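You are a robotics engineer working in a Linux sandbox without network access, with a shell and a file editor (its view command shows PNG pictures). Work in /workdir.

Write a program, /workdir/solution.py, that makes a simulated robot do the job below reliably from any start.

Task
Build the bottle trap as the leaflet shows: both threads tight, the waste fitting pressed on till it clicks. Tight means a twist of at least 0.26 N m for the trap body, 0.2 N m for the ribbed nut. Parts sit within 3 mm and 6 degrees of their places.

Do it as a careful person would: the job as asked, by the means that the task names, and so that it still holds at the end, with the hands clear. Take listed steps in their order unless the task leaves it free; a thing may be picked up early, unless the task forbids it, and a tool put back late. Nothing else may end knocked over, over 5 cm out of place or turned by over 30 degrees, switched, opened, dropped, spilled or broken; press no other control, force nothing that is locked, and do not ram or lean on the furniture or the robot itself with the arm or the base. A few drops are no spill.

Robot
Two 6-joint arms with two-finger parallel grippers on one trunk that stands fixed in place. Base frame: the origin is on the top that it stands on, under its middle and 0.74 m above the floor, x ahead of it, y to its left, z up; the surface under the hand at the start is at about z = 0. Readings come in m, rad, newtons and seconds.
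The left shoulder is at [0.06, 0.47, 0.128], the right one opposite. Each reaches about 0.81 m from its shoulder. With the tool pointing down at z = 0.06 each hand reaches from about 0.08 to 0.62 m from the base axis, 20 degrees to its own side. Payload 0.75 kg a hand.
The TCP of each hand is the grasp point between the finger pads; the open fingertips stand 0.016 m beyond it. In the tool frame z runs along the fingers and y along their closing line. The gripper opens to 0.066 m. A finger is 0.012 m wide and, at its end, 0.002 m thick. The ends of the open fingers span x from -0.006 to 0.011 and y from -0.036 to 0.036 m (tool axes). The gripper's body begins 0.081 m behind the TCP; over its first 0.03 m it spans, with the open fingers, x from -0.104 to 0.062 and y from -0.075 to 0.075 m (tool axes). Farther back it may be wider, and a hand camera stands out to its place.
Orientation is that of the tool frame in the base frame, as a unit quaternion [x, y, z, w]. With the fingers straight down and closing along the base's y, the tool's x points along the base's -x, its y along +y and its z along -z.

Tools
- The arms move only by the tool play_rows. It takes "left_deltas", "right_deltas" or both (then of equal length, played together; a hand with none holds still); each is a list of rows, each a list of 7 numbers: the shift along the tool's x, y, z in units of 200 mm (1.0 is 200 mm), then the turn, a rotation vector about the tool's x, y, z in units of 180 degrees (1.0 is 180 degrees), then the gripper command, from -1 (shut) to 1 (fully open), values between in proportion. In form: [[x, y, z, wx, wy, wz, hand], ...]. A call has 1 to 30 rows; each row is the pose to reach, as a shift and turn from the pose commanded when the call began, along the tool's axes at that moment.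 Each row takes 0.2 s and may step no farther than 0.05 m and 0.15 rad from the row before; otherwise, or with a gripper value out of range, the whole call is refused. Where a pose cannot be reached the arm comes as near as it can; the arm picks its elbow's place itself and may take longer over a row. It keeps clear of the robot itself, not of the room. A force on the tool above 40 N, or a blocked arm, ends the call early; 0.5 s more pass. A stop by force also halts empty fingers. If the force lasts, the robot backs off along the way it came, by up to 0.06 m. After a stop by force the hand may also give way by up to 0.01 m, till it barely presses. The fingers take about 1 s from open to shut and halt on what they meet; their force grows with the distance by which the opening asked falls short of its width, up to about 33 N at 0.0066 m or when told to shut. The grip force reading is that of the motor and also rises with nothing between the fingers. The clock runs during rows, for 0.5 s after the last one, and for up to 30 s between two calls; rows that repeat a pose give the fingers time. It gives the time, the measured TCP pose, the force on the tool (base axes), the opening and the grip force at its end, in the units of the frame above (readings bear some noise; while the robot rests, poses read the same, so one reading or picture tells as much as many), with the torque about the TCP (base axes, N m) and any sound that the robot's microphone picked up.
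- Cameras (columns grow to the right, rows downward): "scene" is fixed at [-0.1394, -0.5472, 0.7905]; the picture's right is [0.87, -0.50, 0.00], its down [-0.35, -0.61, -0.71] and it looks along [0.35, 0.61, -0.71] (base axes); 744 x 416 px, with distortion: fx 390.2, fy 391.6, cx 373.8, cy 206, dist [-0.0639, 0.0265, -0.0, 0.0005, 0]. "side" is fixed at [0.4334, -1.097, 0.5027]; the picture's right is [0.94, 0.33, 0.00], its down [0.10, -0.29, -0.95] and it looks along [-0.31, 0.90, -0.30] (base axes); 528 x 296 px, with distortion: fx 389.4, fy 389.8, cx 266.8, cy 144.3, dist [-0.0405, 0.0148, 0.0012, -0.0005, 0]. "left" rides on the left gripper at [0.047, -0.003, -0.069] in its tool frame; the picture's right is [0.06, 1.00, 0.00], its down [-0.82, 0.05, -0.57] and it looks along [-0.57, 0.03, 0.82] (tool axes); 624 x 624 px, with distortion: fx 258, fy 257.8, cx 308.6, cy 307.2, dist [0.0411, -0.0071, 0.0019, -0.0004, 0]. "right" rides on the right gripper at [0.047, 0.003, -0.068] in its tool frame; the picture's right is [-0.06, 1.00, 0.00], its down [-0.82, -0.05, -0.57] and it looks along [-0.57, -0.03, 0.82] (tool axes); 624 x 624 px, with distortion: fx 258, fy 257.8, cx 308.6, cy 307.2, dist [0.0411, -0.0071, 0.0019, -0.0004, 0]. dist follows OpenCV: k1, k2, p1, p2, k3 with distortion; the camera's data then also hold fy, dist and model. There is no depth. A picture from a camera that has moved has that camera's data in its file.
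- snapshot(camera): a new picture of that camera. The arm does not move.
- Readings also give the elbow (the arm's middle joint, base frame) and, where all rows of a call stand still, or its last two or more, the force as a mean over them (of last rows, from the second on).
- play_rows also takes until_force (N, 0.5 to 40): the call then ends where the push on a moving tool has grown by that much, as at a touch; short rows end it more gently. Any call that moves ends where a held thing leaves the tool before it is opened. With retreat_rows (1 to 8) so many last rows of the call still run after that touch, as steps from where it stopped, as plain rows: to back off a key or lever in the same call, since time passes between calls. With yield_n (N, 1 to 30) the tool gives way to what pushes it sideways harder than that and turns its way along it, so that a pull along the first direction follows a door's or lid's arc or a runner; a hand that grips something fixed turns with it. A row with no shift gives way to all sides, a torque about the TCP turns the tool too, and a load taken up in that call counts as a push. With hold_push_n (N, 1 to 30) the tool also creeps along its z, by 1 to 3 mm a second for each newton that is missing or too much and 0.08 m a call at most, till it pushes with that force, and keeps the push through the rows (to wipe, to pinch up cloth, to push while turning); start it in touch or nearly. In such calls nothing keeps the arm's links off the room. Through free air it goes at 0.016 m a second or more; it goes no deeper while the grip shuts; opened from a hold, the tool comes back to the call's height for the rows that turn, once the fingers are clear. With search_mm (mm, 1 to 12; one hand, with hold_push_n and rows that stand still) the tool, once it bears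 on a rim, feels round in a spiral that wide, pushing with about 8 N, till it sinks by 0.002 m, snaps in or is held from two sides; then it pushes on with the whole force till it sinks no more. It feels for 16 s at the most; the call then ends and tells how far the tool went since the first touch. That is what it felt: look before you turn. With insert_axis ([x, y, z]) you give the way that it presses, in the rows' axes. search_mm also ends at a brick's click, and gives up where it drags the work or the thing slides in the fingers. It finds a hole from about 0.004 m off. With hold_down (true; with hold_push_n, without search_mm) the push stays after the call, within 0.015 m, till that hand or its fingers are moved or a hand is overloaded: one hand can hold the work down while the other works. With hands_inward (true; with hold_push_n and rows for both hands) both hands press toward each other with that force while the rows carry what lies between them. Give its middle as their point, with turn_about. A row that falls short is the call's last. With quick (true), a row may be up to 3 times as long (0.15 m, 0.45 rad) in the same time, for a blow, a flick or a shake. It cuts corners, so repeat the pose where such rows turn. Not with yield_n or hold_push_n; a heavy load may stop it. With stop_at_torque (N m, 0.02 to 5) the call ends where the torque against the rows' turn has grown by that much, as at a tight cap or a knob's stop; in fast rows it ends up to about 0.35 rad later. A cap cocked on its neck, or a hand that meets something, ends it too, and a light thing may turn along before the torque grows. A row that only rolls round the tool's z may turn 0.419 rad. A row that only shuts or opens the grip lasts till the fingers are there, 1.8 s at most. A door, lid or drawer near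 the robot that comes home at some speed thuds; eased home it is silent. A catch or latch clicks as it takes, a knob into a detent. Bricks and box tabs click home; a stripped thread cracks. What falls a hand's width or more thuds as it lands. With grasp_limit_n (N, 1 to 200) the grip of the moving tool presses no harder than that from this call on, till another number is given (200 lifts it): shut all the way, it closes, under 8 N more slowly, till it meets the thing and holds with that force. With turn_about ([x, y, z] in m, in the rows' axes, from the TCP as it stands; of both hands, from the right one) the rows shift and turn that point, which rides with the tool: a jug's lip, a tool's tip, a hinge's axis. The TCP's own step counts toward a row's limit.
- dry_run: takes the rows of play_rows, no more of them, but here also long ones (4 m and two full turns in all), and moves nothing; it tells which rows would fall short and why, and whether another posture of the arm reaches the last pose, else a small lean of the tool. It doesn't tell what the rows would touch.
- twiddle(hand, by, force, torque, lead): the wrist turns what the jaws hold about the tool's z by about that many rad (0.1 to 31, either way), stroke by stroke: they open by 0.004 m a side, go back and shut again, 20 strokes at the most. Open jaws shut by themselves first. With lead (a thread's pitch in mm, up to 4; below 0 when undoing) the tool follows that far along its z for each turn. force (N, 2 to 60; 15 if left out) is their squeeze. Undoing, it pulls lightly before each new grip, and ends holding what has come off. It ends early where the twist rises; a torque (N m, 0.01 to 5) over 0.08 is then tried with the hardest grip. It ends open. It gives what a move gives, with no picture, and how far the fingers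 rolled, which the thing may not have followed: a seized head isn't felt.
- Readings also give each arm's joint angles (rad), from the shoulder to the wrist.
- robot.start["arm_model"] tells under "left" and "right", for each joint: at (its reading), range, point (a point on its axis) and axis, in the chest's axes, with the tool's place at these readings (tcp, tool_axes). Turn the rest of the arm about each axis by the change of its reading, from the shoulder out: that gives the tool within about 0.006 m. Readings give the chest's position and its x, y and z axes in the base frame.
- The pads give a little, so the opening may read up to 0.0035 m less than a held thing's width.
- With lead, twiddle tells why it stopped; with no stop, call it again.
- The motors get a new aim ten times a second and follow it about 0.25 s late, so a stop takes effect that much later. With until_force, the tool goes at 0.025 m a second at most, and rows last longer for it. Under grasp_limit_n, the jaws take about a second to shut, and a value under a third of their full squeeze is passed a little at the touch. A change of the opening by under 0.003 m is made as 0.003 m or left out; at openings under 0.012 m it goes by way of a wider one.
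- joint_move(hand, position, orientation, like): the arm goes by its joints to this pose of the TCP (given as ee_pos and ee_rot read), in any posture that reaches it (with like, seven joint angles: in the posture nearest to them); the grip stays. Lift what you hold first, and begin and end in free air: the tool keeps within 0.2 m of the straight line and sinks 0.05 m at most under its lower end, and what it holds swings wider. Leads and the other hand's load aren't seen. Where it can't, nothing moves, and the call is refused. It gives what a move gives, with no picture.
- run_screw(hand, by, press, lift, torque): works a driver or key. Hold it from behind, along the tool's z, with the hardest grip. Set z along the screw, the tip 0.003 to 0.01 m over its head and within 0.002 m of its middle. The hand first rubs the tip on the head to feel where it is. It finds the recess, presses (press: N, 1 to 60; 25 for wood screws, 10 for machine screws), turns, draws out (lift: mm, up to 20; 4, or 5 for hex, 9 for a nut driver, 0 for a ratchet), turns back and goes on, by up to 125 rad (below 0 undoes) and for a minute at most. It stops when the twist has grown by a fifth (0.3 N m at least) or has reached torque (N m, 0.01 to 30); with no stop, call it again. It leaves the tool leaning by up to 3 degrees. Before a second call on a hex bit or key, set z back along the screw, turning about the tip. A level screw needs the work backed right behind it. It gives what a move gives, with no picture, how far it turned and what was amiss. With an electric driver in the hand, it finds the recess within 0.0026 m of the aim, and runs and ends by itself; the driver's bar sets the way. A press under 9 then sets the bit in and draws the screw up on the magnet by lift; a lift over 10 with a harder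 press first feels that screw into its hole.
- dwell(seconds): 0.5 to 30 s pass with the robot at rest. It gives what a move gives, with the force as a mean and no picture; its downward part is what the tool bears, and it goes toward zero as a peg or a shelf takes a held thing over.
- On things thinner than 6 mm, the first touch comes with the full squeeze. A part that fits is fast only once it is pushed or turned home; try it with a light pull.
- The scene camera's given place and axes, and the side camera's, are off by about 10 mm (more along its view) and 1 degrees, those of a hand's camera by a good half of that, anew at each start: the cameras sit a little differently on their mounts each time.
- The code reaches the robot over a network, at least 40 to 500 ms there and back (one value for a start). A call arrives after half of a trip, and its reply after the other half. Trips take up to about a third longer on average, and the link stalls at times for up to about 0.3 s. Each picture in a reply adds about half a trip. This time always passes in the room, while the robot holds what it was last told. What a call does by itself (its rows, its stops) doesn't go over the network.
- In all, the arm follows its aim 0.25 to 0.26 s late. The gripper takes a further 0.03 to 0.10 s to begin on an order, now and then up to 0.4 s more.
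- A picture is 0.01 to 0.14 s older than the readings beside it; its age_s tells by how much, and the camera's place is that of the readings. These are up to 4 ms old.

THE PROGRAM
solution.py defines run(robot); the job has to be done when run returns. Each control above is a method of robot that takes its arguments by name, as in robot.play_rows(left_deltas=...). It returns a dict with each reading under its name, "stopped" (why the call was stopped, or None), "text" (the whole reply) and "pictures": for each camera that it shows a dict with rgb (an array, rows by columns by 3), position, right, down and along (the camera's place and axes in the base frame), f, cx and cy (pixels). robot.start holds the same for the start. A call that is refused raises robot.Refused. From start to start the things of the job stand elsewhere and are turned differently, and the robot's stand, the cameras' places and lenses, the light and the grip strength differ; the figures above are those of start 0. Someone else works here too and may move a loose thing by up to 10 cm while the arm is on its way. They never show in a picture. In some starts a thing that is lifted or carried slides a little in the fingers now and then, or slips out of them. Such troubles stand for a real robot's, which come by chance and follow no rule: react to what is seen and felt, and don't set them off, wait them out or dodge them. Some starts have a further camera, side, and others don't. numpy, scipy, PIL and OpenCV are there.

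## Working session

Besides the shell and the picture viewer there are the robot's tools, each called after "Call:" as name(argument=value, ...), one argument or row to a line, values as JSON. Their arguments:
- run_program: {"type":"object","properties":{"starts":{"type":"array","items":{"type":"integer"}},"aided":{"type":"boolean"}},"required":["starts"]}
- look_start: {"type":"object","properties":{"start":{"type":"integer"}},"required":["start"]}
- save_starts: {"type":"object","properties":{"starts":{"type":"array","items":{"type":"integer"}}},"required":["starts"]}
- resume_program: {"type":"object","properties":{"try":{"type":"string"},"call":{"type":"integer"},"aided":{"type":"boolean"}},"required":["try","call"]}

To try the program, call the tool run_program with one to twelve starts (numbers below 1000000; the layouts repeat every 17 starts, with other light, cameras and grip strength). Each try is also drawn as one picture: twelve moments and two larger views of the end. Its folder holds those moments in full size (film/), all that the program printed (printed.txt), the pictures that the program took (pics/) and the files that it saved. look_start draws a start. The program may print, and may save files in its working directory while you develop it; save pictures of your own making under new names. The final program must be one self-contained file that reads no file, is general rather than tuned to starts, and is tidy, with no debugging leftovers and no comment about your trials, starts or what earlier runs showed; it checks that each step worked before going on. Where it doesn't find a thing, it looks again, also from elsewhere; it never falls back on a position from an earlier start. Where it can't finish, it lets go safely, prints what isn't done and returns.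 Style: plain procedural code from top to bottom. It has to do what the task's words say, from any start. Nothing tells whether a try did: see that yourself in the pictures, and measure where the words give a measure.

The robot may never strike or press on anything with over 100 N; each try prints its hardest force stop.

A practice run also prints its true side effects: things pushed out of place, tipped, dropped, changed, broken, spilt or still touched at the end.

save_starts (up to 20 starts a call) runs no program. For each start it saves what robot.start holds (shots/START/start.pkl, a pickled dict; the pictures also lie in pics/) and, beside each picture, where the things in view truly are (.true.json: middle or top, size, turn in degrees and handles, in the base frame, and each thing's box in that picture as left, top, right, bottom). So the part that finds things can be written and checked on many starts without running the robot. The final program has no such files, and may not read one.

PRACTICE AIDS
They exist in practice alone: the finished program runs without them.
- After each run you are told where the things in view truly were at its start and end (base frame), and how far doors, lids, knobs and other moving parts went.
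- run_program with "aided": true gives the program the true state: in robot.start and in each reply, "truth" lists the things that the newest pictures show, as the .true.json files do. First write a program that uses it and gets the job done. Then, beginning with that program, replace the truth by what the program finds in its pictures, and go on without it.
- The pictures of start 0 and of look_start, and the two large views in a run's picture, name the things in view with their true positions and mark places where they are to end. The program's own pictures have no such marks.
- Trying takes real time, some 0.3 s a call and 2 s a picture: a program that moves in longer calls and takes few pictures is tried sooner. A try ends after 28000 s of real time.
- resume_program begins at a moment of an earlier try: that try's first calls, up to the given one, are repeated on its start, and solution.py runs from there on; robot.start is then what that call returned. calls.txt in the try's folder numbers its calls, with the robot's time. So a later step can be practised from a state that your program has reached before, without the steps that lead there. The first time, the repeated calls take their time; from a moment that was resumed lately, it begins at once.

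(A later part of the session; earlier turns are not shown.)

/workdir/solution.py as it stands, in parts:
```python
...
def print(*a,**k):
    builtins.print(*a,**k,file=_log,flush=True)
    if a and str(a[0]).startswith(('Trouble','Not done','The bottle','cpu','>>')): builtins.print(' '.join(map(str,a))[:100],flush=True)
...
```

```bash
cd /workdir; cat dev/eye.py dev/cal.py dev/parts.py
```

```text
# ---------------------------------------------------------------- the hand cameras

def frame(p, R=np.eye(3)):
    T = np.eye(4)
    T[:3, :3], T[:3, 3] = R, p
    return T


def carry(T, points):
    return points @ T[:3, :3].T + T[:3, 3]


def shifted(T, x):
    """The pose T moved by x[:3] and turned by x[3:] about its own place."""
    return frame(T[:3, 3] + x[:3], turn(x[3:]) @ T[:3, :3])


def aslant(angle, heading):
    """Axes whose z leans by this angle toward this heading."""
    return turn(UP * heading) @ turn([0, angle, 0])


def axes_along(axis):
    return aslant(np.arccos(np.clip(axis[2], -1, 1)), np.arctan2(axis[1], axis[0]))


def upright(T):
    return frame(T[:3, 3], aslant(0, np.arctan2(T[1, 0], T[0, 0])))


def lattice(*steps):
    return np.stack(np.meshgrid(*steps, indexing='ij'), -1)


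def learn_mounts(start):
    S['mount'] = {}
    for hand in HANDS:
        picture = start['pictures'][hand]
        axes = np.array([picture['right'], picture['down'], picture['along']]).T
        given = frame(picture['position'], Rotation.from_matrix(axes).as_matrix())
        S['mount'][hand] = np.linalg.inv(frame(*chain(hand, joints(hand))[:2])) @ given


def mount(hand):
    """The camera in the tool's frame."""
    T, cal = S['mount'][hand], S['cal'][hand]
    return frame(T[:3, 3] + cal[6:9], turn(cal[9:12]) @ T[:3, :3])


def tool(view):
    return frame(*truly(view['hand'], view['q'])[:2])


def camera(view):
    return tool(view) @ mount(view['hand'])


def make_view(hand, picture, q, width):
    lens = (picture['f'], picture.get('fy', picture['f']), picture['cx'], picture['cy'], picture.get('dist', np.zeros(5)))
    return {'hand': hand, 'q': q, 'width': width, 'lens': lens, 'rgb': picture['rgb']}


def look(hand):
    call('dwell', seconds=1.0)
    picture = call('snapshot', camera=hand)['pictures'][hand]
    return make_view(hand, picture, joints(hand), opening(hand))


def project(view, points):
    """Pixels of points given in the camera's frame."""
    fx, fy, cx, cy, (k1, k2, p1, p2, _) = view['lens']
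    depth = np.maximum(points[..., 2], 1e-3)
    x, y = points[..., 0] / depth, points[..., 1] / depth
    r2 = np.minimum(x * x + y * y, 4.0)
    k = 1 + k1 * r2 + k2 * r2 * r2
    return np.stack([fx * (x * k + 2 * p1 * x * y + p2 * (r2 + 2 * x * x)) + cx,
                     fy * (y * k + p1 * (r2 + 2 * y * y) + 2 * p2 * x * y) + cy], -1)


def sample(image, pixels):
    pixels = np.clip(pixels, -10, 2000).astype(np.float32)
    return cv2.remap(image, pixels[..., 0], pixels[..., 1], cv2.INTER_LINEAR)


def normals(view, points, tangents):
    """Pixels of edge points, and the edges' normals in the picture."""
    pixels = project(view, points)
    along = project(view, points + 1e-4 * tangents) - pixels
    along /= np.linalg.norm(along, axis=-1, keepdims=True) + 1e-12
    return pixels, np.stack([-along[..., 1], along[..., 0]], -1)


def seek_edges(view, pixels, across, reach, polarity):
    """How far along its normal each point's edge lies, and how distinct it is (0 to 1)."""
    if 'smooth' not in view:
        view['smooth'] = cv2.GaussianBlur(view['rgb'].astype(np.float32), (0, 0), 0.6)
    step = 0.5 if reach < 8 else 1.0
    offsets = np.arange(-reach - 2 * step, reach + 2.1 * step, step)
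    grid = pixels[:, None] + offsets[:, None] * across[:, None]
    along = (across[:, ::-1] * [1, -1])[:, None]
    profile = sum(sample(view['smooth'], grid + k * along) for k in (-1.2, 0, 1.2)) / 3
    slope = (profile[:, 2:] - profile[:, :-2]) / (2 * step)
    slope = polarity * slope.mean(-1) if polarity else np.sqrt((slope ** 2).mean(-1))
    before, middle, after = slope[:, :-2], slope[:, 1:-1], slope[:, 2:]
    contrast = middle / (profile[:, 2:-2].mean(-1) + 40)
    merit = np.sqrt(np.maximum(contrast, 0)) * (middle >= before) * (middle > after) / (1 + (offsets[2:-2] / reach) ** 2)
    best = np.arange(len(pixels)), merit.argmax(1)
    bend = np.maximum(2 * middle[best] - before[best] - after[best], 1e-6)
    shift = offsets[2:-2][best[1]] + step * np.clip(0.5 * (after[best] - before[best]) / bend, -0.5, 0.5)
    clear = (merit[best] > 0) * contrast[best] ** 2
    return shift, clear / (clear + (0.08 if polarity else 0.03) ** 2)


def fit(x, spread, staged, outlines, reaches, centre=None):
    """Adjust x until the outlines lie on the edges in the pictures.

    staged(x) gives, for each sighting, the thing's pose in the camera's frame; outlines(poses) gives its view, edge
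    points, their tangents and their polarity. Returns x and, for each sighting, the share of its outline that was found.
    """
    centre = x.copy() if centre is None else centre
    free = np.eye(len(x))[np.array(spread) > 0]
    spread = free @ spread
    for reach in reaches:
        poses = staged(x)
        found = []
        for T, (view, points, tangents, polarity) in zip(poses, outlines(poses)):
            if len(points) < 6:
                found.append(None)
                continue
            pixels, across = normals(view, carry(T, points), tangents @ T[:3, :3].T)
            shift, clear = seek_edges(view, pixels, across, reach, polarity)
            found.append((view, points, across, (pixels * across).sum(1) + shift, clear))
        nudged = [staged(x + 1e-5 * unit) for unit in free]
        rates = [np.array([(moved[k] - T)[:3] for moved in nudged]) / 1e-5 for k, T in enumerate(poses)]
        for scale in np.geomspace(reach / 2, max(0.6, reach / 8), 4):
            H, g, shares = np.diag(spread ** -2.0), free @ (centre - x) / spread ** 2, []
            for T, rate, match in zip(staged(x), rates, found):
                if match is None:
                    shares.append(0.0)
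                    continue
                view, points, across, goal, clear = match
                seen = carry(T, points)
                miss = goal - (project(view, seen) * across).sum(1)
                pull = np.c_[across, -(across * seen[:, :2]).sum(1) / seen[:, 2]] * view['lens'][0] / seen[:, 2:]
                J = (pull[:, :, None] * np.c_[points, np.ones(len(points))][:, None]).reshape(-1, 12) @ rate.reshape(-1, 12).T
                weight = clear / (1 + (miss / scale) ** 2) ** 2
                trust = weight / (scale ** 2 * (2 + len(points) / 60))
                H, g = H + J.T @ (J * trust[:, None]), g + J.T @ (miss * trust)
                shares.append(float(np.mean(clear / (1 + (miss / 1.2) ** 4))))
            x = x + np.linalg.solve(H, g) @ free
    return x, shares


# ---------------------------------------------------------------- fingers and trays, which calibrate the arms

FINGER = 1e-3 * np.array([[-19.0, 6.4, -70.9], [-22.0, 7.9, -60.2], [-26.28, 6.93, -53.45], [-1.17, -0.1, 14.55],
                          [8.48, 0.36, 16.49], [18.41, 24.43, -35.57], [29.3, 22.2, -49.9], [26.8, 26.0, -59.2], [19.8, 34.0, -71.9]])
TRAY = np.array([0.1, 0.135, 0.013, 0.002, 0.0015])
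CAL_SPREAD = np.r_[np.radians([0.8, 0.6, 0.6, 2.5, 2.5, 2.5]), [0.006] * 3, np.radians([0.6] * 3), 0.004, 0.002, 0.002]


def finger_points(view, side):
    return (FINGER + [0, view['width'] / 2, 0]) * [1, side, 1]


def unhidden(view, pixels):
    """Which pixels lie in the picture and clear of the fingers."""
    if 'free' not in view:
        height, width = view['rgb'].shape[:2]
        free = np.zeros((height, width), np.uint8)
        free[4:-4, 4:-4] = 1
        for side in (-1, 1):
            corners = project(view, carry(np.linalg.inv(mount(view['hand'])), finger_points(view, side)))
            cv2.fillPoly(free, [np.int32(corners)], 0)
            cv2.polylines(free, [np.int32(corners)], True, 0, 11)
        view['free'] = free
    return sample(view['free'], pixels.reshape(-1, 1, 2)).reshape(pixels.shape[:-1]) > 0 if pixels.size else np.zeros(0, bool)


def finger_outline(view):
    points, tangents = [], []
    for side in (-1, 1):
        corners = finger_points(view, side)
        for a, b, count in ((2, 3, 30), (3, 4, 4), (4, 5, 30)):
            points.append(np.linspace(corners[a], corners[b], count + 2)[1:-1])
            tangents.append(np.tile(side * (corners[a] - corners[b]) / np.linalg.norm(corners[a] - corners[b]), (count, 1)))
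    return view, np.vstack(points), np.vstack(tangents), 1


def tray_outline(view, T):
    eye = np.linalg.inv(T)[:3, 3]
    points, tangents = [], []
    for out, half, length in (((1, 0, 0), *TRAY[:2]), ((0, 1, 0), *TRAY[1::-1]), ((-1, 0, 0), *TRAY[:2]), ((0, -1, 0), *TRAY[1::-1])):
        out = np.array(out, float)
        beyond = eye @ out - half
        radius = TRAY[4] if beyond > 0 else TRAY[3]
        level = radius if beyond > 0 else TRAY[2] - radius
        slant = np.arctan2(-beyond, eye[2] - level)
        middle = out * (half - radius + radius * np.cos(slant)) + UP * (level + radius * np.sin(slant))
        steps = np.arange(0.02 - length, length - 0.019, 0.005)
        points.append(middle + steps[:, None] * np.cross(UP, out))
        tangents.append(np.tile(np.cross(UP, out), (len(steps), 1)))
    points, tangents = np.vstack(points), np.vstack(tangents)
    seen = carry(T, points)
    keep = (seen[:, 2] > 0.03) & unhidden(view, project(view, seen))
    return view, points[keep], tangents[keep], 1


def overhead(view, image, height, corner, shape, step):
    """The picture as it falls on a level plane, in rows along x, and where it is valid."""
    x, y = np.meshgrid(corner[0] + step * np.arange(shape[0]), corner[1] + step * np.arange(shape[1]), indexing='ij')
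    seen = carry(np.linalg.inv(camera(view)), np.stack([x, y, np.full(x.shape, height)], -1))
    pixels = project(view, seen)
    unhidden(view, pixels[:1, :1])
    return sample(image, pixels), (seen[..., 2] > 0.03) & (sample(view['free'], pixels) > 0)


def find_tray(view):
    """How well the dark tray on this hand's side stands out from the light table (0 to 1), and its rough place."""
    shoulder = SHOULDER[view['hand']]
    step, corner = 0.005, np.array([-0.2, shoulder[1] / 2 - 0.35])
    flat, valid = overhead(view, view['rgb'].mean(-1).astype(np.float32), 0.008, corner, (160, 140), step)
    light = np.float32(valid * np.clip((flat / np.percentile(flat[valid], 85) - 0.58) / 0.12, -1, 1))
    x, y = np.meshgrid(corner[0] + step * np.arange(160), corner[1] + step * np.arange(140), indexing='ij')
    possible = (np.hypot(x - shoulder[0], y - shoulder[1]) > 0.16) & (np.hypot(x, y) > 0.13) & (y * shoulder[1] > 0)
    x, y = np.meshgrid(*[step * np.arange(-42, 43)] * 2, indexing='ij')
    best = (-1, None)
    for yaw in np.radians(np.arange(0, 180, 3)):
        outside = np.maximum(np.abs(x * np.cos(yaw) + y * np.sin(yaw)) - TRAY[0], np.abs(y * np.cos(yaw) - x * np.sin(yaw)) - TRAY[1])
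        pattern = np.where(outside > 0, 1.0 * (outside < 0.025), -0.3 - 0.7 * (outside > -0.025))
        match = possible * cv2.filter2D(light, -1, np.float32(pattern / np.abs(pattern).sum()), borderType=cv2.BORDER_CONSTANT)
        cell = np.unravel_index(match.argmax(), match.shape)
        if match[cell] > best[0]:
            best = (match[cell], frame([*(corner + step * np.array(cell)), 0], turn([0, 0, yaw])))
    return best


# ---------------------------------------------------------------- the parts

# Sections through the parts' walls: (radius, height) in mm, outward along the base and up the outside.
SECTIONS = {
    'cup': [(0, 0), (25.8, 0), (28.2, 3.7), (28, 35.8), (24, 35.8), (23.8, 47.8), (21, 46.9), (21, 5.4), (0, 5.4)],
    'ring': [(24.9, 0), (28.3, 0), (28.5, 4), (24.7, 4)],
    'body': [(24.6, 0), (28.6, 0), (28.6, 16.5), (28.1, 17), (28.1, 58), (26.6, 62), (19.3, 63.5), (19.3, 78), (16.4, 78),
             (16.4, 58), (24.6, 58)],
    'outlet': [(13, 22), (16, 22), (16, 55.5), (13, 55.5)],
    'tube': [(13.1, 0), (16.1, 0), (16.1, 69.8), (19, 69.8), (19, 72.5), (16.1, 72.5), (16.1, 125), (13.1, 124.4)],
    'washer': [(16.9, 0), (19.3, 0), (19.5, 6), (16.5, 6)],
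    'nut': [(20.2, 0), (24.5, 0), (24.6, 26), (16.5, 26), (17, 22.4), (20.2, 22.4)],
    'fitting': [(16.6, 0), (20.1, 0), (20.1, 20), (23.2, 29), (23.4, 42), (29, 43), (29.1, 44.3), (22.6, 46), (20.4, 42),
                (20.4, 30), (13, 30), (13, 22), (16.4, 22)],
    'strainer': [(0, 0), (19.5, 0), (19.5, 8), (18.2, 10), (6.5, 10), (6.5, 33), (5.8, 34), (0, 34)],
}
MARKS = {'tube': [(16.1, 100.5), (16.1, 103)]}
OUTLET = frame([0, 0, 0.036], turn([0, np.pi / 2, 0]))
PIECES = {name: [(name, np.eye(4))] for name in SECTIONS}
PIECES['body'].append(('outlet', OUTLET))
GRAIN = 0.00025


def solid(name):
    """The section as a raster, a little shrunk, for telling what it hides."""
    rasters = S.setdefault('solid', {})
    if name not in rasters:
        raster = np.zeros((520, 130), np.uint8)
        cv2.fillPoly(raster, [np.int32(np.round(1e-3 * np.array(SECTIONS[name]) / GRAIN + [0, 2]))], 1)
        rasters[name] = cv2.erode(raster, np.ones((3, 3), np.uint8))
    return rasters[name]


def blocked(name, points, eye):
    """Which of these points the piece hides from the eye, all in the piece's frame."""
    height = 1e-3 * max(z for _, z in SECTIONS[name])
    ray = eye - points
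    length = np.linalg.norm(ray, axis=1, keepdims=True)
    ray = ray / length
    middle = UP * height / 2
    bound = np.hypot(height / 2, 0.03)
    nearest = ((middle - points) * ray).sum(1)
    near = np.flatnonzero((np.linalg.norm(points + nearest[:, None] * ray - middle, axis=1) < bound) & (nearest > -bound))
    hidden = np.zeros(len(points), bool)
    if len(near):
        steps = np.maximum(nearest[near] - bound, 0.0008)[:, None] + np.arange(0, 2 * bound, 0.0012)
        path = points[near, None] + np.minimum(steps, length[near])[..., None] * ray[near, None]
        cells = np.stack([np.hypot(path[..., 0], path[..., 1]), path[..., 2]], -1) / GRAIN + [0, 2]
        hidden[near] = sample(solid(name), cells).any(1)
    return hidden


def contours(name, eye, gap):
    """Points and tangents of a piece's rims and flanks as seen from the eye, about gap apart."""
    section = 1e-3 * np.array(SECTIONS[name], float)
    walls = np.roll(section, -1, 0) - section
    outward = walls[:, ::-1] * [1, -1] / np.linalg.norm(walls, axis=1, keepdims=True)
    distance, toward = np.hypot(eye[0], eye[1]), np.arctan2(eye[1], eye[0])
    rims = [(corner, outward[k - 1], outward[k]) for k, corner in enumerate(section) if corner[0] > 0]
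    rims += [(1e-3 * np.array(mark), np.array([1.0, 0.0]), np.array([1.0, 0.0])) for mark in MARKS.get(name, [])]
    points, tangents = [], []
    for (r, z), before, after in rims:
        angles = np.linspace(0, 2 * np.pi, max(16, int(2 * np.pi * r / gap)), endpoint=False)
        facing = [nr * (distance * np.cos(angles - toward) - r) + nz * (eye[2] - z) > 0 for nr, nz in (before, after)]
        convex = before[0] * after[1] - before[1] * after[0] > 0
        sharp = before @ after < 0.6 or before @ after == 1
        angles = angles[(facing[0] & facing[1] & sharp) | ((facing[0] ^ facing[1]) & convex)]
        points.append(np.c_[r * np.cos(angles), r * np.sin(angles), np.full(len(angles), z)])
        tangents.append(np.c_[-np.sin(angles), np.cos(angles), np.zeros(len(angles))])
    for start, wall, (nr, nz) in zip(section, walls, outward):
        count = int(np.linalg.norm(wall) / gap)
        grazing = (nr * start[0] - nz * (eye[2] - start[1])) / (nr * distance) if nr > 0.3 else 1
        if count and abs(grazing) < 1:
            r, z = (start + (np.arange(count)[:, None] + 0.5) / count * wall).T
            for angle in toward + np.array([-1, 1]) * np.arccos(grazing):
                points.append(np.c_[r * np.cos(angle), r * np.sin(angle), z])
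                tangents.append(np.tile([-nz * np.cos(angle), -nz * np.sin(angle), nr], (count, 1)))
    return np.vstack(points), np.vstack(tangents)


def in_sight(view, points, parts):
    """Which points of the camera's frame are hidden neither by the fingers nor by these parts, given as (name, pose)."""
    keep = (points[:, 2] > 0.02) & unhidden(view, project(view, points))
    for part, where in parts:
        for piece, inner in PIECES[part]:
            back = np.linalg.inv(where @ inner)
            keep[keep] = ~blocked(piece, carry(back, points[keep]), back[:3, 3])
    return keep


def part_outline(view, name, T, others=(), spacing=3.0):
    """The visible edges of a part whose pose in the camera's frame is T, among other parts that may hide it."""
    eye = np.linalg.inv(T)[:3, 3]
    gap = max(0.0012, spacing * np.linalg.norm(eye) / view['lens'][0])
    points, tangents = [], []
    for piece, inner in PIECES[name]:
        p, t = contours(piece, carry(np.linalg.inv(inner), eye), gap)
        points.append(carry(inner, p))
        tangents.append(t @ inner[:3, :3].T)
    points, tangents = np.vstack(points), np.vstack(tangents)
    keep = in_sight(view, carry(T, points), [(name, T), *others])
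    return view, points[keep], tangents[keep], 0
```

```bash
cd /workdir; cat dev/find.py dev/dbg.py dev/base.py dev/sub.py dev/e0.py dev/e1.py; ls runs | tail -30
```

```text
# ---------------------------------------------------------------- finding parts

HEIGHT = {name: 1e-3 * max(z for _, z in section) for name, section in SECTIONS.items()}
FLOOR, RIB = 0.004, 0.012
AREA, CELL = (np.array([-0.15, -0.5]), (480, 800)), 0.00125
LYING = {'cup': 90, 'body': 90, 'tube': 87.6, 'nut': 90, 'fitting': 78, 'strainer': 118}
HUE = {'ring': np.array([-1.0, 0.0, 1.0]), 'washer': np.array([1.0, -1.0, 0.0])}


def directions(image, faint):
    """The direction of edges, as cosine and sine of twice their normal's angle, fading where they are faint."""
    flat = cv2.GaussianBlur(np.log(np.float32(image) + 40), (0, 0), 0.8)
    gx, gy = cv2.Sobel(flat, -1, 1, 0) / 8, cv2.Sobel(flat, -1, 0, 1) / 8
    xx, xy, yy = (cv2.transform(product, np.full((1, 3), 1 / 3)) for product in (gx * gx, gx * gy, gy * gy))
    return np.dstack([xx - yy, 2 * xy]) / (xx + yy + faint ** 2)[..., None]


def grain(views, height):
    """The direction of edges on a level plane, over all views."""
    total, count = np.zeros((2, *AREA[1]), np.float32), np.ones(AREA[1], np.float32)
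    for view in views:
        eye = camera(view)[:3, 3]
        sight = eye[2] - height
        low, high = (np.int32(np.clip((eye[:2] + side * sight - AREA[0]) / CELL, 0, AREA[1])) for side in (-1, 1))
        if (high - low).min() < 10:
            continue
        flat, valid = overhead(view, view['rgb'].astype(np.float32), height, AREA[0] + CELL * low, high - low, CELL)
        total[:, low[0]:high[0], low[1]:high[1]] += valid * directions(flat.transpose(1, 0, 2), 0.03).T
        count[low[0]:high[0], low[1]:high[1]] += valid
    return total / count


def peaks(match, count):
    """The highest matches on the plane, each with its place."""
    found = []
    for _ in range(count):
        i, j = np.unravel_index(match.argmax(), match.shape)
        found.append((float(match[i, j]), AREA[0] + CELL * np.array([i, j])))
        match[max(i - 8, 0):i + 9, max(j - 8, 0):j + 9] = -1
    return found


def agreement(fields, points, normal_angles):
    """For each place, how well edges through these points, with these normals, agree with the field that goes with each."""
    match = np.zeros((AREA[1][0] - 120, AREA[1][1] - 120), np.float32)
    for field, (i, j), angle in zip(fields, np.int32(np.round(points[:, :2] / CELL)) + 60, normal_angles):
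        for channel, wave in zip(field, (np.cos, np.sin)):
            cv2.scaleAdd(channel[i:i + match.shape[0], j:j + match.shape[1]], wave(2 * angle) / len(points), match, match)
    return np.pad(match, 60)


def rim_places(views, piece, z, height):
    """Places, each with its match, where the views show the rims that a piece has at z lying level at this height."""
    radii = [1e-3 * r for r, level in SECTIONS[piece] if abs(level - z) < 1.8 and r > 10]
    angles = np.tile(np.radians(np.arange(0, 360, 3)), len(radii))
    points = np.repeat(radii, 120)[:, None] * np.c_[np.cos(angles), np.sin(angles)]
    return peaks(agreement([grain(views, height)] * len(points), points, angles), 5)


def standing_guesses(name, views, bases=(FLOOR, 0.0)):
    piece, inner = max(PIECES[name], key=lambda entry: entry[1][2, 3] + HEIGHT[entry[0]] * entry[1][2, 2])
    top = max(z for r, z in SECTIONS[piece] if r > 10)
    found = [(match, frame([*place, base])) for base in bases for match, place in rim_places(views, piece, top, base + inner[2, 3] + top / 1000)]
    return [T for _, T in sorted(found, key=lambda guess: -guess[0])[:6]]


def leaning_guesses(name, views):
    pivot = frame(UP * 0.8 * HEIGHT[name])
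    return [T @ pivot @ frame(0, aslant(0.22, heading)) @ np.linalg.inv(pivot)
            for T in standing_guesses(name, views, [0.008])[:3] for heading in np.radians(np.arange(0, 360, 72))]


def inverted_guesses(name, views):
    height = FLOOR / 2 + HEIGHT[name]
    places = rim_places(views, name, 0, height) if name in ('cup', 'nut', 'fitting') else []
    return [frame([*place, height], aslant(np.pi, 0)) for _, place in places]


def coloured(name, colours):
    colours = np.float32(colours)
    return colours @ HUE[name] / (colours.max(-1) + 10)


def ring_guesses(name, views):
    """Circles through the places where the views agree on thin lines in a rubber ring's colour."""
    masks = [cv2.morphologyEx(np.uint8(coloured(name, view['rgb']) > 0.35), cv2.MORPH_TOPHAT, np.ones((25, 25))) for view in views]

    def votes(points, width):
        total = np.zeros(points.shape[:-1])
        for view, mask in zip(views, masks):
            if mask.any():
                pixels = project(view, carry(np.linalg.inv(camera(view)), points)).reshape(-1, points.shape[2], 2)
                total += sample(cv2.dilate(mask, np.ones((width, width))), pixels).reshape(total.shape)
        return total

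    room = lattice(np.arange(-0.12, 0.42, 0.006), np.arange(-0.48, 0.48, 0.006), np.arange(0.002, 0.19, 0.006))
    density, guesses = uniform_filter(np.maximum(votes(room, 5) - 1, 0) ** 3, 9, mode='constant'), []
    for _ in range(3):
        middle = room.reshape(-1, 3)[density.argmax()]
        density[np.linalg.norm(room - middle, axis=-1) < 0.06] = 0
        near = middle + lattice(*[np.arange(-0.045, 0.045, 0.0015)] * 3)
        count = votes(near, 1)
        for share in (0.55, 0.8):
            cloud = near[count >= max(share * count.max(), 2)]
            if len(cloud) > 30:
                normal = np.linalg.eigh(np.cov(cloud.T))[1][:, 0]
                R = axes_along(np.copysign(1, normal[2]) * normal)
                flat = (cloud - cloud.mean(0)) @ R[:, :2]
                centre = np.linalg.lstsq(np.c_[2 * flat, np.ones(len(flat))], (flat ** 2).sum(1), rcond=None)[0][:2]
                for part in (1.0, 0.7, 0.4):
                    axes = aslant(part * np.arccos(R[2, 2]), np.arctan2(R[1, 2], R[0, 2]))
                    guesses.append(frame(cloud.mean(0) + R[:, :2] @ centre - axes[:, 2] * HEIGHT[name] / 2, axes))
    return guesses


def lying_guesses(name, views):
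    if name == 'stack':
        return [T @ frame(-UP * S['stack']['body']) for T in lying_guesses('body', views)] if 'body' in S['stack'] else []
    R = turn([0, np.radians(LYING[name]), 0])
    lowest = 1e-3 * min(r * R[2, 0] + z * R[2, 2] for r, z in SECTIONS[name])
    T = frame([-R[0, 2] * HEIGHT[name] / 2, 0, FLOOR / 2 - lowest], R)
    points, tangents = contours(name, R[2], 0.003)
    keep = ~blocked(name, points, R[2]) & (np.abs(tangents @ R[2]) < 0.5)
    points, tangents = carry(T, points[keep]), tangents[keep] @ R.T
    levels = np.round(points[:, 2] / 0.004)
    fields = {level: cv2.GaussianBlur(grain(views, 0.004 * level).T, (0, 0), 1.0).T for level in set(levels)}
    fields = {level: np.ascontiguousarray(field / (np.hypot(*field) + 0.15)) for level, field in fields.items()}
    found = []
    for heading in np.radians(np.arange(0, 360, 5)):
        spin = frame(0, turn(UP * heading))
        match = agreement([fields[level] for level in levels], carry(spin, points), np.arctan2(tangents[:, 0], -tangents[:, 1]) + heading)
        found += [(score, frame([*place, 0]) @ spin @ T) for score, place in peaks(match, 2)]
    guesses = []
    for score, P in sorted(found, key=lambda guess: -guess[0]):
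        if len(guesses) < 8 and all(np.linalg.norm(P[:3, 3] - Q[:3, 3]) > 0.01 or P[:3, 2] @ Q[:3, 2] < 0.95 for Q in guesses):
            guesses.append(P)
            if S.get('verbose'): print('      guess', mm(P[:3, 3]), round(score, 2))  #D
    return guesses


def refine(name, T, views, spread, reaches=(4, 2), others=(), held=False):
    """Fit a part's pose (in the tool's frame if held) to the views; also gives the share of its outline that was found."""
    eyes = [np.linalg.inv(mount(view['hand']) if held else camera(view)) for view in views]
    around = [[(part, np.linalg.inv(camera(view)) @ where) for part, where in others] for view in views]
    counts = []

    def outlines(poses):
        seen = [part_outline(view, name, P, near) for view, P, near in zip(views, poses, around)]
        counts[:] = [len(outline[1]) for outline in seen]
        return seen

    x, shares = fit(np.zeros(6), spread, lambda x: [eye @ shifted(T, x) for eye in eyes], outlines, reaches)
    return shifted(T, x), float(np.dot(shares, counts) / (sum(counts) + 20))


def locate(name, guesses, view, span, spread, others=(), held=False):
    """Like refine for one view, but first scanning round each guess by this span."""
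    eye = np.linalg.inv(mount(view['hand']) if held else camera(view))
    near = [(part, np.linalg.inv(camera(view)) @ where) for part, where in others]
    field = cv2.GaussianBlur(directions(view['rgb'], 0.015), (0, 0), 0.8)
    steps = lattice(*[np.arange(-size, size + 1e-6, 0.0008) for size in span]).reshape(-1, 3)
    starts = []
    for T in guesses:
        _, points, tangents, _ = part_outline(view, name, eye @ T, near, 7.0)
        if len(points) < 10:
            continue
        nx, ny = normals(view, carry(eye @ T, points), tangents @ (eye @ T)[:3, :3].T)[1].T
        match = np.einsum('spc,pc->s', sample(field, project(view, carry(eye, carry(T, points) + steps[:, None]))),
                          np.c_[nx * nx - ny * ny, 2 * nx * ny]) / (len(points) + 10)
        for _ in range(3):
            step = steps[match.argmax()]
            starts.append((match.max(), shifted(T, np.r_[step, 0, 0, 0])))
            match[np.linalg.norm(steps - step, axis=1) < 0.002] = -1
    fits = [refine(name, T, [view], spread, (3, 2, 2), others, held) for _, T in sorted(starts, key=lambda start: -start[0])[:4]]
    return max(fits, key=lambda result: result[1], default=(guesses[0], 0.0))


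def clearest(views, p, count):
    """The views that show this place largest."""
    def size(view):
        seen = carry(np.linalg.inv(camera(view)), p + 0.02 * np.r_[np.eye(3), -np.eye(3)])
        return np.mean(unhidden(view, project(view, seen)) & (seen[:, 2] > 0.03)) ** 2 / np.linalg.norm(seen[0])
    return sorted(views, key=size)[-count:]


def tint(name, T, views, others=()):
    """Whether a rubber ring's own colour shows along its top."""
    r = 1e-3 * np.mean([r for r, _ in SECTIONS[name]])
    angles = np.radians(np.arange(0, 360, 10))
    colours = [np.zeros(3)]
    for view in views:
        eye = np.linalg.inv(camera(view))
        points = carry(eye @ T, np.c_[r * np.cos(angles), r * np.sin(angles), np.full(36, HEIGHT[name])])
        keep = in_sight(view, points, [(part, eye @ where) for part, where in others])
        colours += list(sample(view['rgb'], project(view, points)[None])[0][keep])
    return np.median(coloured(name, colours)) > 0.25


def aim_outlet(T, outlet, views):
    """Turn a part about its axis so that its outlet lies where the views show it."""
    def match(P):
        total = []
        for view in views:
            seen = np.linalg.inv(camera(view)) @ P
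            _, points, tangents, _ = part_outline(view, 'outlet', seen @ outlet, [('barrel', seen)])
            if len(points):
                shift, clear = seek_edges(view, *normals(view, carry(seen @ outlet, points), tangents @ (seen @ outlet)[:3, :3].T), 3, 0)
                total += list(clear ** 3 / (1 + (shift / 2) ** 2))
        return sum(total) / (len(total) + 30)
    turned = [T @ frame(0, turn(UP * angle)) for angle in np.radians(np.arange(0, 360, 6))]
    return max((P for P in turned if P[2, 0] > -0.4), key=match)


def find(name, views, known, hints=()):
    """The best pose for a part in these views, away from the known parts, and the share of its outline that was found."""
    PIECES['barrel'] = [(piece, inner) for piece, inner in PIECES[name] if piece != 'outlet']
    others, best = list(known.items()), (np.eye(4), 0.0)
    for guesses in [ring_guesses] if name in HUE else [standing_guesses, lambda *_: hints, lying_guesses, inverted_guesses, leaning_guesses]:
        for T in guesses(name, views) if best[1] < 0.66 else []:
            middle = carry(T, UP * HEIGHT[name] / 2)
            if name not in HUE and any(np.linalg.norm(carry(P, UP * HEIGHT[part] / 2) - middle) < 0.025 for part, P in others):
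                continue
            near, tilt = clearest(views, middle, 4), 0.08 * (abs(T[2, 2]) < 1)
            T, share = refine('barrel', T, near, [0.004, 0.004, 0.003, tilt, tilt, tilt], (5, 3, 2), others)
            if S.get('verbose'): print('     ',guesses.__name__,name,np.round(T[:3,3]*1000),round(np.degrees(np.arccos(min(T[2,2],1)))),round(share,2))  #D
            if share > best[1] and (name not in HUE or tint(name, T, near, others)):
                best = (upright(T) if T[2, 2] > 0.997 else T, share)
    if 'outlet' in dict(PIECES[name]) and best[1]:
        near = clearest(views, carry(best[0], UP * HEIGHT[name] / 2), 5)
        spread = [0.002] * 3 + [0.06 * (best[0][2, 2] < 0.997)] * 2 + [0.08]
        best = refine(name, aim_outlet(best[0], dict(PIECES[name])['outlet'], near), near, spread, others=others)
    return best


def calibrate(views, shadows, things, reaches):
    """Fit joint offsets, camera mounts and the things' poses to the views of the things and of the fingers."""
    hands, names, first = list(shadows), list(things), dict(things)
    pairs = [(view, name) for view in views for name in names
             if name not in PIECES or np.linalg.norm(camera(view)[:3, 3] - things[name][:3, 3]) < 0.42]

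    def staged(x):
        S['cal'].update(zip(hands, x[:15 * len(hands)].reshape(-1, 15)))
        things.update({name: shifted(first[name], step) for name, step in zip(names, x[15 * len(hands):].reshape(-1, 6))})
        eyes = {id(view): np.linalg.inv(camera(view)) for view in views}
        return [np.linalg.inv(mount(hand)) for hand in hands] + [eyes[id(view)] @ things[name] for view, name in pairs]

    def outlines(poses):
        seen = [finger_outline(shadows[hand]) for hand in hands]
        for (view, name), T in zip(pairs, poses[len(hands):]):
            eye = T @ np.linalg.inv(things[name])
            others = [(part, eye @ things[part]) for part in names if part in PIECES and part != name]
            seen.append(part_outline(view, name, T, others) if name in PIECES else tray_outline(view, T))
        return seen

    spread = [CAL_SPREAD] * len(hands)
    for name in names:
        if name not in PIECES:
            spread.append([0.05, 0.05, 0, 0, 0, 0.2])
        else:
            spread.append([0.01, 0.01, 0.002, 0, 0, 0.1 * (name == 'body')] if things[name][2, 2] > 0.9 else [0.01] * 3 + [0.1] * 3)
    x = np.concatenate([S['cal'][hand] for hand in hands] + [np.zeros(6 * len(names))])
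    x, shares = fit(x, np.concatenate(spread), staged, outlines, reaches, np.zeros(len(x)))
    staged(x)
    for view in views:
        view.pop('free', None)
    return shares


import pickle,os,glob
np.set_printoptions(precision=3,suppress=True,linewidth=200)
LOG=[]; TRUTH={}; N=[0]
import builtins
_log=open('log.txt','w')
def print(*a,**k):
    builtins.print(*a,**k,file=_log,flush=True)
    if a and str(a[0]).startswith(('Trouble','Not done','The bottle','cpu','>>')): builtins.print(' '.join(map(str,a))[:100],flush=True)
_call=call; _look=look
def call(name,**kw):
    r=_call(name,**kw); N[0]+=1
    TRUTH.update({t['name']:t for t in r.get('truth',[])})
    if 'left_ee_pos' in r and (r['stopped'] or extras(r)): print('   !',N[0],name,*(extras(r) or [r['stopped']]))
    return r
def extras(r): return [l for l in r['text'].split('\n') if l.strip() and not l.startswith(('left_','right_','chest','clock','left joints','right joints','stops so far'))]
def look(h):
    v=_look(h); LOG.append(dict(v,n=N[0],truth=dict(TRUTH),cal={k:c.copy() for k,c in S['cal'].items()})); return v
def rep(h,tag=''):
    r=S['now']; p,R=pose(h)
    print(f"#{N[0]} {r['clock']:.0f}s {tag} {h} p",np.round(p*1000,1),'z',np.round(np.degrees(R[:2,2]),1),'q5',round(joints(h)[5],2),'F',r[h+'_force'],'T',r[h+'_wrist_torque'],'w',r[h+'_grip_width'],'g',r[h+'_gripper_force'])
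def TT(n): return [v for k,v in TRUTH.items() if k.endswith(n)][0]
def tell(*names):
    if not TRUTH: return
    call('snapshot',camera='scene')
    for n in dict.fromkeys(names):
        t=TT(n); print('   TRUTH',n,t['centre'],'yaw',t['yaw'],'tilt',t['tilt'],t['foot_top_z'],{k:v for k,v in t.items() if k not in('name','centre','yaw','tilt','foot_top_z','size','box')} or '')
def slim(o):
    if isinstance(o,dict): return {k:slim(v) for k,v in o.items() if k not in ('watch','robot','smooth','free','solid','pictures','now')}
    if isinstance(o,(list,tuple)): return type(o)(slim(v) for v in o)
    return o
def checkpoint(tag):
    call('dwell',seconds=0.5)
    pickle.dump((slim({k:v for k,v in S.items() if k!='survey' or tag=='0'}),N[0],TRUTH),open(f'state_{tag}.pkl','wb')); print('CHECKPOINT',tag,'call',N[0],'sim',round(S['now']['clock']),time.strftime('%H:%M:%S'))
def restore(robot,run,tag):
    s,N[0],t=pickle.load(open(glob.glob(f'/workdir/runs/{run}/state_{tag}.pkl')[0],'rb')); S.update(s); TRUTH.update(t)
    S['robot'],S['now']=robot,robot.start
    for n,l in list(S['stack'].items()): join(n,l)
def end(): pickle.dump((slim(LOG),slim({k:v for k,v in S.items() if k!='survey'})),open('log.pkl','wb'))
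D=np.radians
def mm(v): return np.round(np.array(v)*1000,1)
def lag(h):
    q=joints(h); sag,band=slack(q); print('      q',q,'aim-q-sag',mm(S['aim'][h]-q-sag),'band',mm(band))

PATIENCE=5
import traceback,time
def TROUBLE(t): print('      at',' > '.join(f.name for f in traceback.extract_tb(t.__traceback__)[1:]),'call',N[0])
def neighbours(name,view):
    out=[]
    for part,T in S['things'].items():
        if part==name: continue
        eye=np.linalg.inv(camera(view)); oth=around(part,view)
        n=len(part_outline(view,part,eye@T,[(a,eye@b) for a,b in oth])[1])
        if n>20: out.append((part,n,round(refine(part,T,[view],[0.002,0.002,0.001,0,0,0],(4,2),oth)[1],2)))
    print('   near',out)
_run=run
def run(robot):
    try: _run(robot)
    finally: end(); print('cpu',round(time.process_time()))
def resume(run_,tag,first):
    global wake
    RUN[0]=run_
    def wake(robot): S.update(tried=[],bench=BENCH); restore(robot,run_,tag); S['step']=first; old_state()
def old_state():
    if 'ridges' not in S:
        now=S['things']; S['things']=pickle.load(open(glob.glob(f'/workdir/runs/{RUN[0]}/state_0.pkl')[0],'rb'))[0]['things']; note_ridges(); S['things']=now
        if 'stack' in now: S['bench']=now['stack'][:3,3].copy()
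RUN=[None]
import sys
for f in ('arm','eye','cal','parts','find','room','off'):
    exec(open(f'/workdir/dev/{f}.py').read())
import json,os
from PIL import Image
D=np.radians
def mm(v): return np.round(np.array(v)*1000,1)
def tell(*a): pass
def from_pics(run,first,tag='survey'):
    s,_,tr=pickle.load(open(f'/workdir/runs/{run[:0]}{run}/state_{tag}.pkl','rb')); S.update(s)
    V=[]
    for f in sorted(glob.glob(f'/workdir/runs/{run}/pics/*.json')):
        b=os.path.basename(f); n=int(b[:3]); h=b[4:-5]
        if n<first or h not in HANDS: continue
        j=json.load(open(f)); j['rgb']=np.array(Image.open(f[:-4]+'png').convert('RGB'))
        T=frame(j['position'],Rotation.from_matrix(np.array([j['right'],j['down'],j['along']]).T).as_matrix())@np.linalg.inv(S['mount'][h])
        cal=S['cal'][h]; S['cal'][h]=np.zeros(15); q=posture(h,T[:3,3],T[:3,:3]); S['cal'][h]=cal
        V.append(dict(make_view(h,j,q,0.0659),n=n))
    return V,tr
def lg(run,tag=None):
    L,s=pickle.load(open(f'/workdir/runs/{run}/log.pkl','rb')); S.update(s)
    if tag: S.update(pickle.load(open(f'/workdir/runs/{run}/state_{tag}.pkl','rb'))[0])
    for n,l in list(S['stack'].items()): join(n,l)
    return L
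def sub(path, old, new, count=1):
    path='/workdir/dev/'+path
    s=open(path).read()
    assert old in s, (path, old)
    open(path,'w').write(s.replace(old,new,count))
def func(path, name, new):
    import re
    path='/workdir/dev/'+path
    s=open(path).read()
    m=re.search(r'^def '+name+r'\(.*?(?=^\n\n|\Z)',s,re.S|re.M)
    assert m,name
    open(path,'w').write(s[:m.start()]+new.strip('\n')+'\n'+s[m.end():])

resume('046_start36','4',5)
S['watch']=lambda: tell('washer','tube')
039_start5
040_start5
041_start5
042_start5
043_start1
043_start12
044_start21
044_start22
044_start23
044_start27
044_start31
044_start32
044_start33
044_start35
045_start35
046_start21
046_start22
046_start27
046_start34
046_start36
046_start37
046_start41
046_start42
046_start43
046_start45
046_start46
046_start47
047_start36
048_start36
049_start36
```

```bash
cd /workdir; ls /tmp/dev_046 /tmp/dev_047 | head -5; ls runs/044_start23 runs/043_start1; grep -n -i -A12 "washer" runs/044_start23/log.txt | sed -n 1,120p | cut -c1-220
```

```text
/tmp/dev_046:
arm.py
base.py
cal.py
cal1.py
runs/043_start1:
calls.txt
film
film.png
log.pkl
pics
printed.txt
solution.py
state_0.pkl
state_1.pkl
state_2.pkl
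state_3.pkl
state_4.pkl
state_5.pkl
state_6.pkl

runs/044_start23:
calls.txt
film
film.png
log.pkl
pics
printed.txt
solution.py
state_0.pkl
state_1.pkl
state_2.pkl
state_3.pkl
state_4.pkl
state_5.pkl
state_6.pkl
state_7.pkl
state_8.pklgrep: runs/044_start23/log.txt: No such file or directory
```

```bash
cd /workdir; sed -n '/CHECKPOINT 4/,/CHECKPOINT 5/p' runs/044_start23/printed.txt | cut -c1-220; echo ------; sed -n '/CHECKPOINT 4/,/CHECKPOINT 5/p' runs/043_start1/printed.txt | cut -c1-220; grep -n "washer" runs/044_start23/solution.py | cut -c1-200
```

```text
CHECKPOINT 4 call 442 sim 740 10:37:22
   side [165.4  -1.9   1. ] moved [ 0.3 -2.5  1. ] tilt [-0.3  0.3] 0.78 room 15.0
   side miss [-1.1  0.6 -1.2]
#450 760s steady right p [165.9  -0.4  85.2] z [12.7 55.9] q5 -0.05 F [-0.6, -0.7, 0.0] T [0.04, -0.04, 0.01] w 0.0522 g 30.9
   axes washer yaw 70 z [ 0.  0. -1.] merit 1.0
   sight washer [196.3 233.6  10.9] moved [-0.3 -0.4 -0.5] tilt [0. 0.] 0.82
   near [('nut', 153, 0.68), ('fitting', 189, 0.7)]
   sight washer [196.3 233.6  10.5] moved [ 0.   0.1 -0.5] tilt [0. 0.] 0.84
#459 772s shut left p [195.9 233.9  24.8] z [ 0.1 -0.2] q5 -1.28 F [1.9, -2.3, 4.6] T [0.34, 0.24, 0.06] w 0.0383 g 0.6
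   flat [-1.1  0.  15. ] 0.71 0.74
   held washer [-1.1  0.  15. ] tilt [0.2 0. ] moved [-0.5  0.  -0.6] w 0.0383 0.71
   flat [-1.1  0.  15.1] 0.69 0.72
   held washer [-1.1  0.  15.1] tilt [0.2 0. ] moved [0.  0.  0.1] w 0.0383 0.69
   sight stack [165.9   0.   -0.2] moved [ 0.8 -0.5 -0.1] tilt [ 0.5 -0.2] 0.57
   TRUTH washer [0.168, -0.001, 0.18] yaw 102.0 tilt 1 [0.177, 0.184] 
   TRUTH cup [0.17, 0.0, 0.025] yaw 36.0 tilt 0 [0.001, 0.049] 
   TRUTH tube [0.17, 0.0, 0.112] yaw -69.0 tilt 0 [0.049, 0.174] 
   entered -0.4 41.8
   rests -0.6
#473 795s  left p [165.8  -0.3 137.4] z [-0.7  0.4] q5 -1.61 F [1.1, -4.8, 0.1] T [0.09, 0.11, -0.01] w 0.038 g 0.1
   sight stack [166.2  -0.8  -0.3] moved [ 0.3 -0.8 -0.1] tilt [0.2 0. ] 0.57
   gauge washer [167.   -0.8 117.8] moved [ 0.3 -0.  -2.6] 0.52
   TRUTH washer [0.168, -0.001, 0.171] yaw 106.0 tilt 19 [0.161, 0.18] 
   TRUTH cup [0.169, -0.001, 0.025] yaw 36.0 tilt 0 [0.001, 0.049] 
Trouble: the washer is not home
      at <lambda> > drop_in > confirm > need call 480
   side [165.9  -2.2   1.3] moved [-0.4 -1.5  1.6] tilt [-0.3 -0.1] 0.75 room 15.0
   side miss [-0.1 -0.1 -0.8]
#495 849s steady right p [165.5  -1.4  85.4] z [12.5 55.9] q5 -0.04 F [-0.3, -1.1, -0.9] T [-0.31, 0.04, 0.01] w 0.0522 g 30.6
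   sight stack [166.2  -0.3  -0.4] moved [-0.   0.4 -0.1] tilt [ 0.2 -0.2] 0.59
   gauge washer [166.5  -1.1 118.2] moved [-0.1 -0.3 -2.1] 0.55
   TRUTH washer [0.168, -0.001, 0.171] yaw 104.0 tilt 19 [0.161, 0.18] 
   TRUTH cup [0.169, 0.0, 0.025] yaw 34.0 tilt 0 [0.001, 0.049] 
CHECKPOINT 5 call 500 sim 858 10:40:28
------
CHECKPOINT 4 call 333 sim 634 10:03:20
   side [165.   -0.4   0.7] moved [-0.4  0.7  0.9] tilt [0.1 0. ] 0.75 room 15.0
   side miss [-0.9 -0.2 -1.6]
#341 656s steady left p [165.7  -1.8  85.7] z [ 12.3 -56. ] q5 0.03 F [0.2, 2.0, 0.1] T [-0.36, -0.09, -0.06] w 0.0518 g 32.7
   axes washer yaw -70 z [ 0.  0. -1.] merit 14.0
   sight washer [  67.4 -212.    12. ] moved [ 0.2 -0.6 -0.6] tilt [0. 0.] 0.74
   near [('nut', 132, 0.73), ('fitting', 235, 0.69), ('stack', 33, 0.18)]
   sight washer [  67.7 -212.    11.3] moved [ 0.3  0.  -0.7] tilt [0. 0.] 0.78
#351 671s shut right p [  67.5 -211.8   26.3] z [-0.   0.1] q5 1.23 F [0.6, -0.5, 6.8] T [-0.34, 0.05, 0.01] w 0.0382 g 0.8
   held washer [-0.7 -0.  16.4] tilt [2.1 0.3] moved [-0.8  0.   0.7] w 0.0382 0.8
   held washer [-0.8 -0.1 16.7] tilt [2.5 0.3] moved [-0.1 -0.   0.3] w 0.0382 0.67
   sight stack [164.3  -1.2  -0.2] moved [-1.1 -0.1 -0. ] tilt [-0.1  0.1] 0.55
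   TRUTH washer [0.166, -0.001, 0.182] yaw -16.0 tilt 2 [0.178, 0.186] 
   TRUTH cup [0.167, 0.0, 0.025] yaw -47.0 tilt 0 [0.001, 0.049] 
   TRUTH tube [0.166, 0.0, 0.111] yaw 142.0 tilt 0 [0.049, 0.174] 
   entered -1.2 41.0
   rests -0.7
#369 705s  right p [163.5  -1.5 138.8] z [-0.5 -2.5] q5 -0.0 F [5.4, 24.7, 3.2] T [-0.37, -0.07, 0.0] w 0.0385 g 2.1
   sight stack [164.1  -1.1  -0.1] moved [-0.1  0.1  0.1] tilt [-0.3 -0.1] 0.72
   gauge washer [163.4  -1.5 119. ] moved [-0.2 -0.1 -1.6] 0.72
   TRUTH washer [0.166, -0.001, 0.125] yaw -18.0 tilt 0 [0.122, 0.128] 
   TRUTH cup [0.167, 0.0, 0.025] yaw -47.0 tilt 0 [0.001, 0.049] 
CHECKPOINT 5 call 377 sim 718 10:05:28
511:    'washer': [(16.9, 0), (19.3, 0), (19.5, 6), (16.5, 6)],
605:HUE = {'ring': np.array([-1.0, 0.0, 1.0]), 'washer': np.array([1.0, -1.0, 0.0])}
976:    for name in ('ring', 'washer', 'nut', 'cup', 'tube', 'fitting', 'body', 'strainer'):
1089:         'washer': (0.0155, 0.039, 0.0383), 'nut': (0.02, 0.049, 0), 'fitting': (0.044, 0.056, 0), 'strainer': (0.027, 0.013, 0)}
1178:    fingers(hand, {'ring': 0.014, 'strainer': 0.025, 'washer': 0.05}.get(name, WIDE))
1278:          'washer': (0.1732, 0.123, 0.1207), 'nut': (0.154, 0.112, 0.1055), 'fitting': (0.1732, 0.1535, 0.151),
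1461:    sides = [S['things'][name][1, 3] for name in ('washer', 'nut', 'fitting', 'strainer') if name in S['things']]
1544:         ('the trap body', screw_on_body), ('the dip tube', lambda: drop_in('tube')), ('the washer', lambda: drop_in('washer')),
```

```bash
cd /workdir; python3 - <<'E'
import re
s=open('runs/044_start23/solution.py').read()
for n in ('grasp','shut','insert','drop_in','inspect','confirm','let_go'):
    m=re.search(r'^def '+n+r'\(.*?(?=^\n\n|\Z)',s,re.S|re.M)
    if m: print(m.group(0))
E
```

```text
def grasp(hand, name, options, station, point, width, asked=0.0, gape=WIDE):
    """Bring a point of the tool to this station on the part's axis, shut the fingers and lift the part."""
    def goal():
        return carry(S['things'][name], UP * station)

    R = best_axes(hand, name, goal(), point, options)
    top = carry(S['things'][name], shell(name))[:, 2].max()
    fingers(hand, WIDE)
    travel(hand, np.r_[goal()[:2], top + 0.04], R)
    view = look(hand)
    sight(name, view)
    neighbours(name, view)  #D
    line(hand, np.r_[(goal() - R @ point)[:2], max(goal()[2], top + 0.016) + 0.008], R)
    sight(name, look(hand), 0.003)
    fingers(hand, gape)
    line(hand, goal() - R @ point, R, 0.004)
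    settle(hand, point, goal())
    T = np.linalg.inv(frame(*pose(hand))) @ S['things'].pop(name)
    T[1, 3] += point[1] - carry(T, UP * station)[1]
    S['held'][hand] = name, T
    fingers(hand, asked)
    rep(hand, 'shut')  #D
    need(-0.006 < opening(hand) - width < 0.004, f'the fingers did not meet the {name}')
    rise(hand, 0.03)
    need(inspect(hand, look(hand)), f'the {name} is not in the fingers')

def insert(hand):
    """Lower the held part onto the stack until it rests there."""
    name = S['held'][hand][0]
    entry, rest, _ = LEVELS[name]
    yaw = SIDE[hand] * np.pi / 2 * ('body' in S['stack'])

    def over(level):
        return placed(hand, S['held'][hand][1][:3, 3])[0][2] - on_stack(level)[2, 3]

    for _ in range(3):
        offer(hand, entry, yaw)
        tell(name, 'cup', 'tube')  #D
        short = sink(hand, over(max(rest, entry - 0.008)))
        print('   entered', mm(short), mm(over(rest)))  #D
        if short < 0.003 and over(rest) > 0.002:
            line(hand, *tool_for(hand, on_stack(rest), yaw), 0.004)
            sink(hand, over(rest))
        print('   rests', mm(over(rest))); rep(hand)  #D
        if over(rest) < 0.003:
            return
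        line(hand, *tool_for(hand, on_stack(HEIGHT['stack'] + 0.012), yaw), 0.004)
    raise RuntimeError(f'the {name} does not go on')

def drop_in(name):
    confirm(bring(name), name)

def inspect(hand, view):
    """See how the part sits in the fingers; tells whether it is there."""
    name, T = S['held'][hand]
    spread = (0.002, 0.002, 0.002, 0.05, 0.05, 0.05)
    P, share = locate(name, [T], view, (0.004, 0.004, 0.004), spread, held=True)
    if name in HUE:
        level, plain = locate(name, [T], view, (0.004, 0.004, 0.004), (0.002, 0.002, 0.002, 0, 0, 0), held=True)
        print('   flat', mm(level[:3, 3]), round(plain, 2), round(share, 2))  #D
        if plain > share - 0.08:
            P, share = level, plain
    if share < SURE:
        pad = frame(PAD)
        pivoted = [pad @ frame(0, turn([0, angle, 0])) @ np.linalg.inv(pad) @ T for angle in np.arange(-0.45, 0.5, 0.1)]
        P, share = locate(name, pivoted, view, (0.006, 0.002, 0.008), spread, held=True)
    print('   held', name, mm(P[:3, 3]), 'tilt', np.degrees(P[:2, 2]).round(1), 'moved', mm(P[:3, 3] - T[:3, 3]), 'w', opening(hand), round(share, 2))  #D
    if share >= SURE:
        S['held'][hand] = name, P
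    return share >= SURE

def confirm(hand, name, tolerance=0.0025):
    """Check by sight that a part is home."""
    join(name, LEVELS[name][2])
    P, share = gauge(name, hover(hand), 0.008)
    tell(name, 'cup')  #D
    need(share > SURE - 0.2 and abs(P[2, 3] - on_stack(LEVELS[name][2])[2, 3]) < tolerance, f'the {name} is not home')

def let_go(hand):
    """Open the fingers, no wider than the place of the part allows."""
    name, T = S['held'].pop(hand)
    fingers(hand, {'ring': 0.014, 'strainer': 0.025, 'washer': 0.05}.get(name, WIDE))
```

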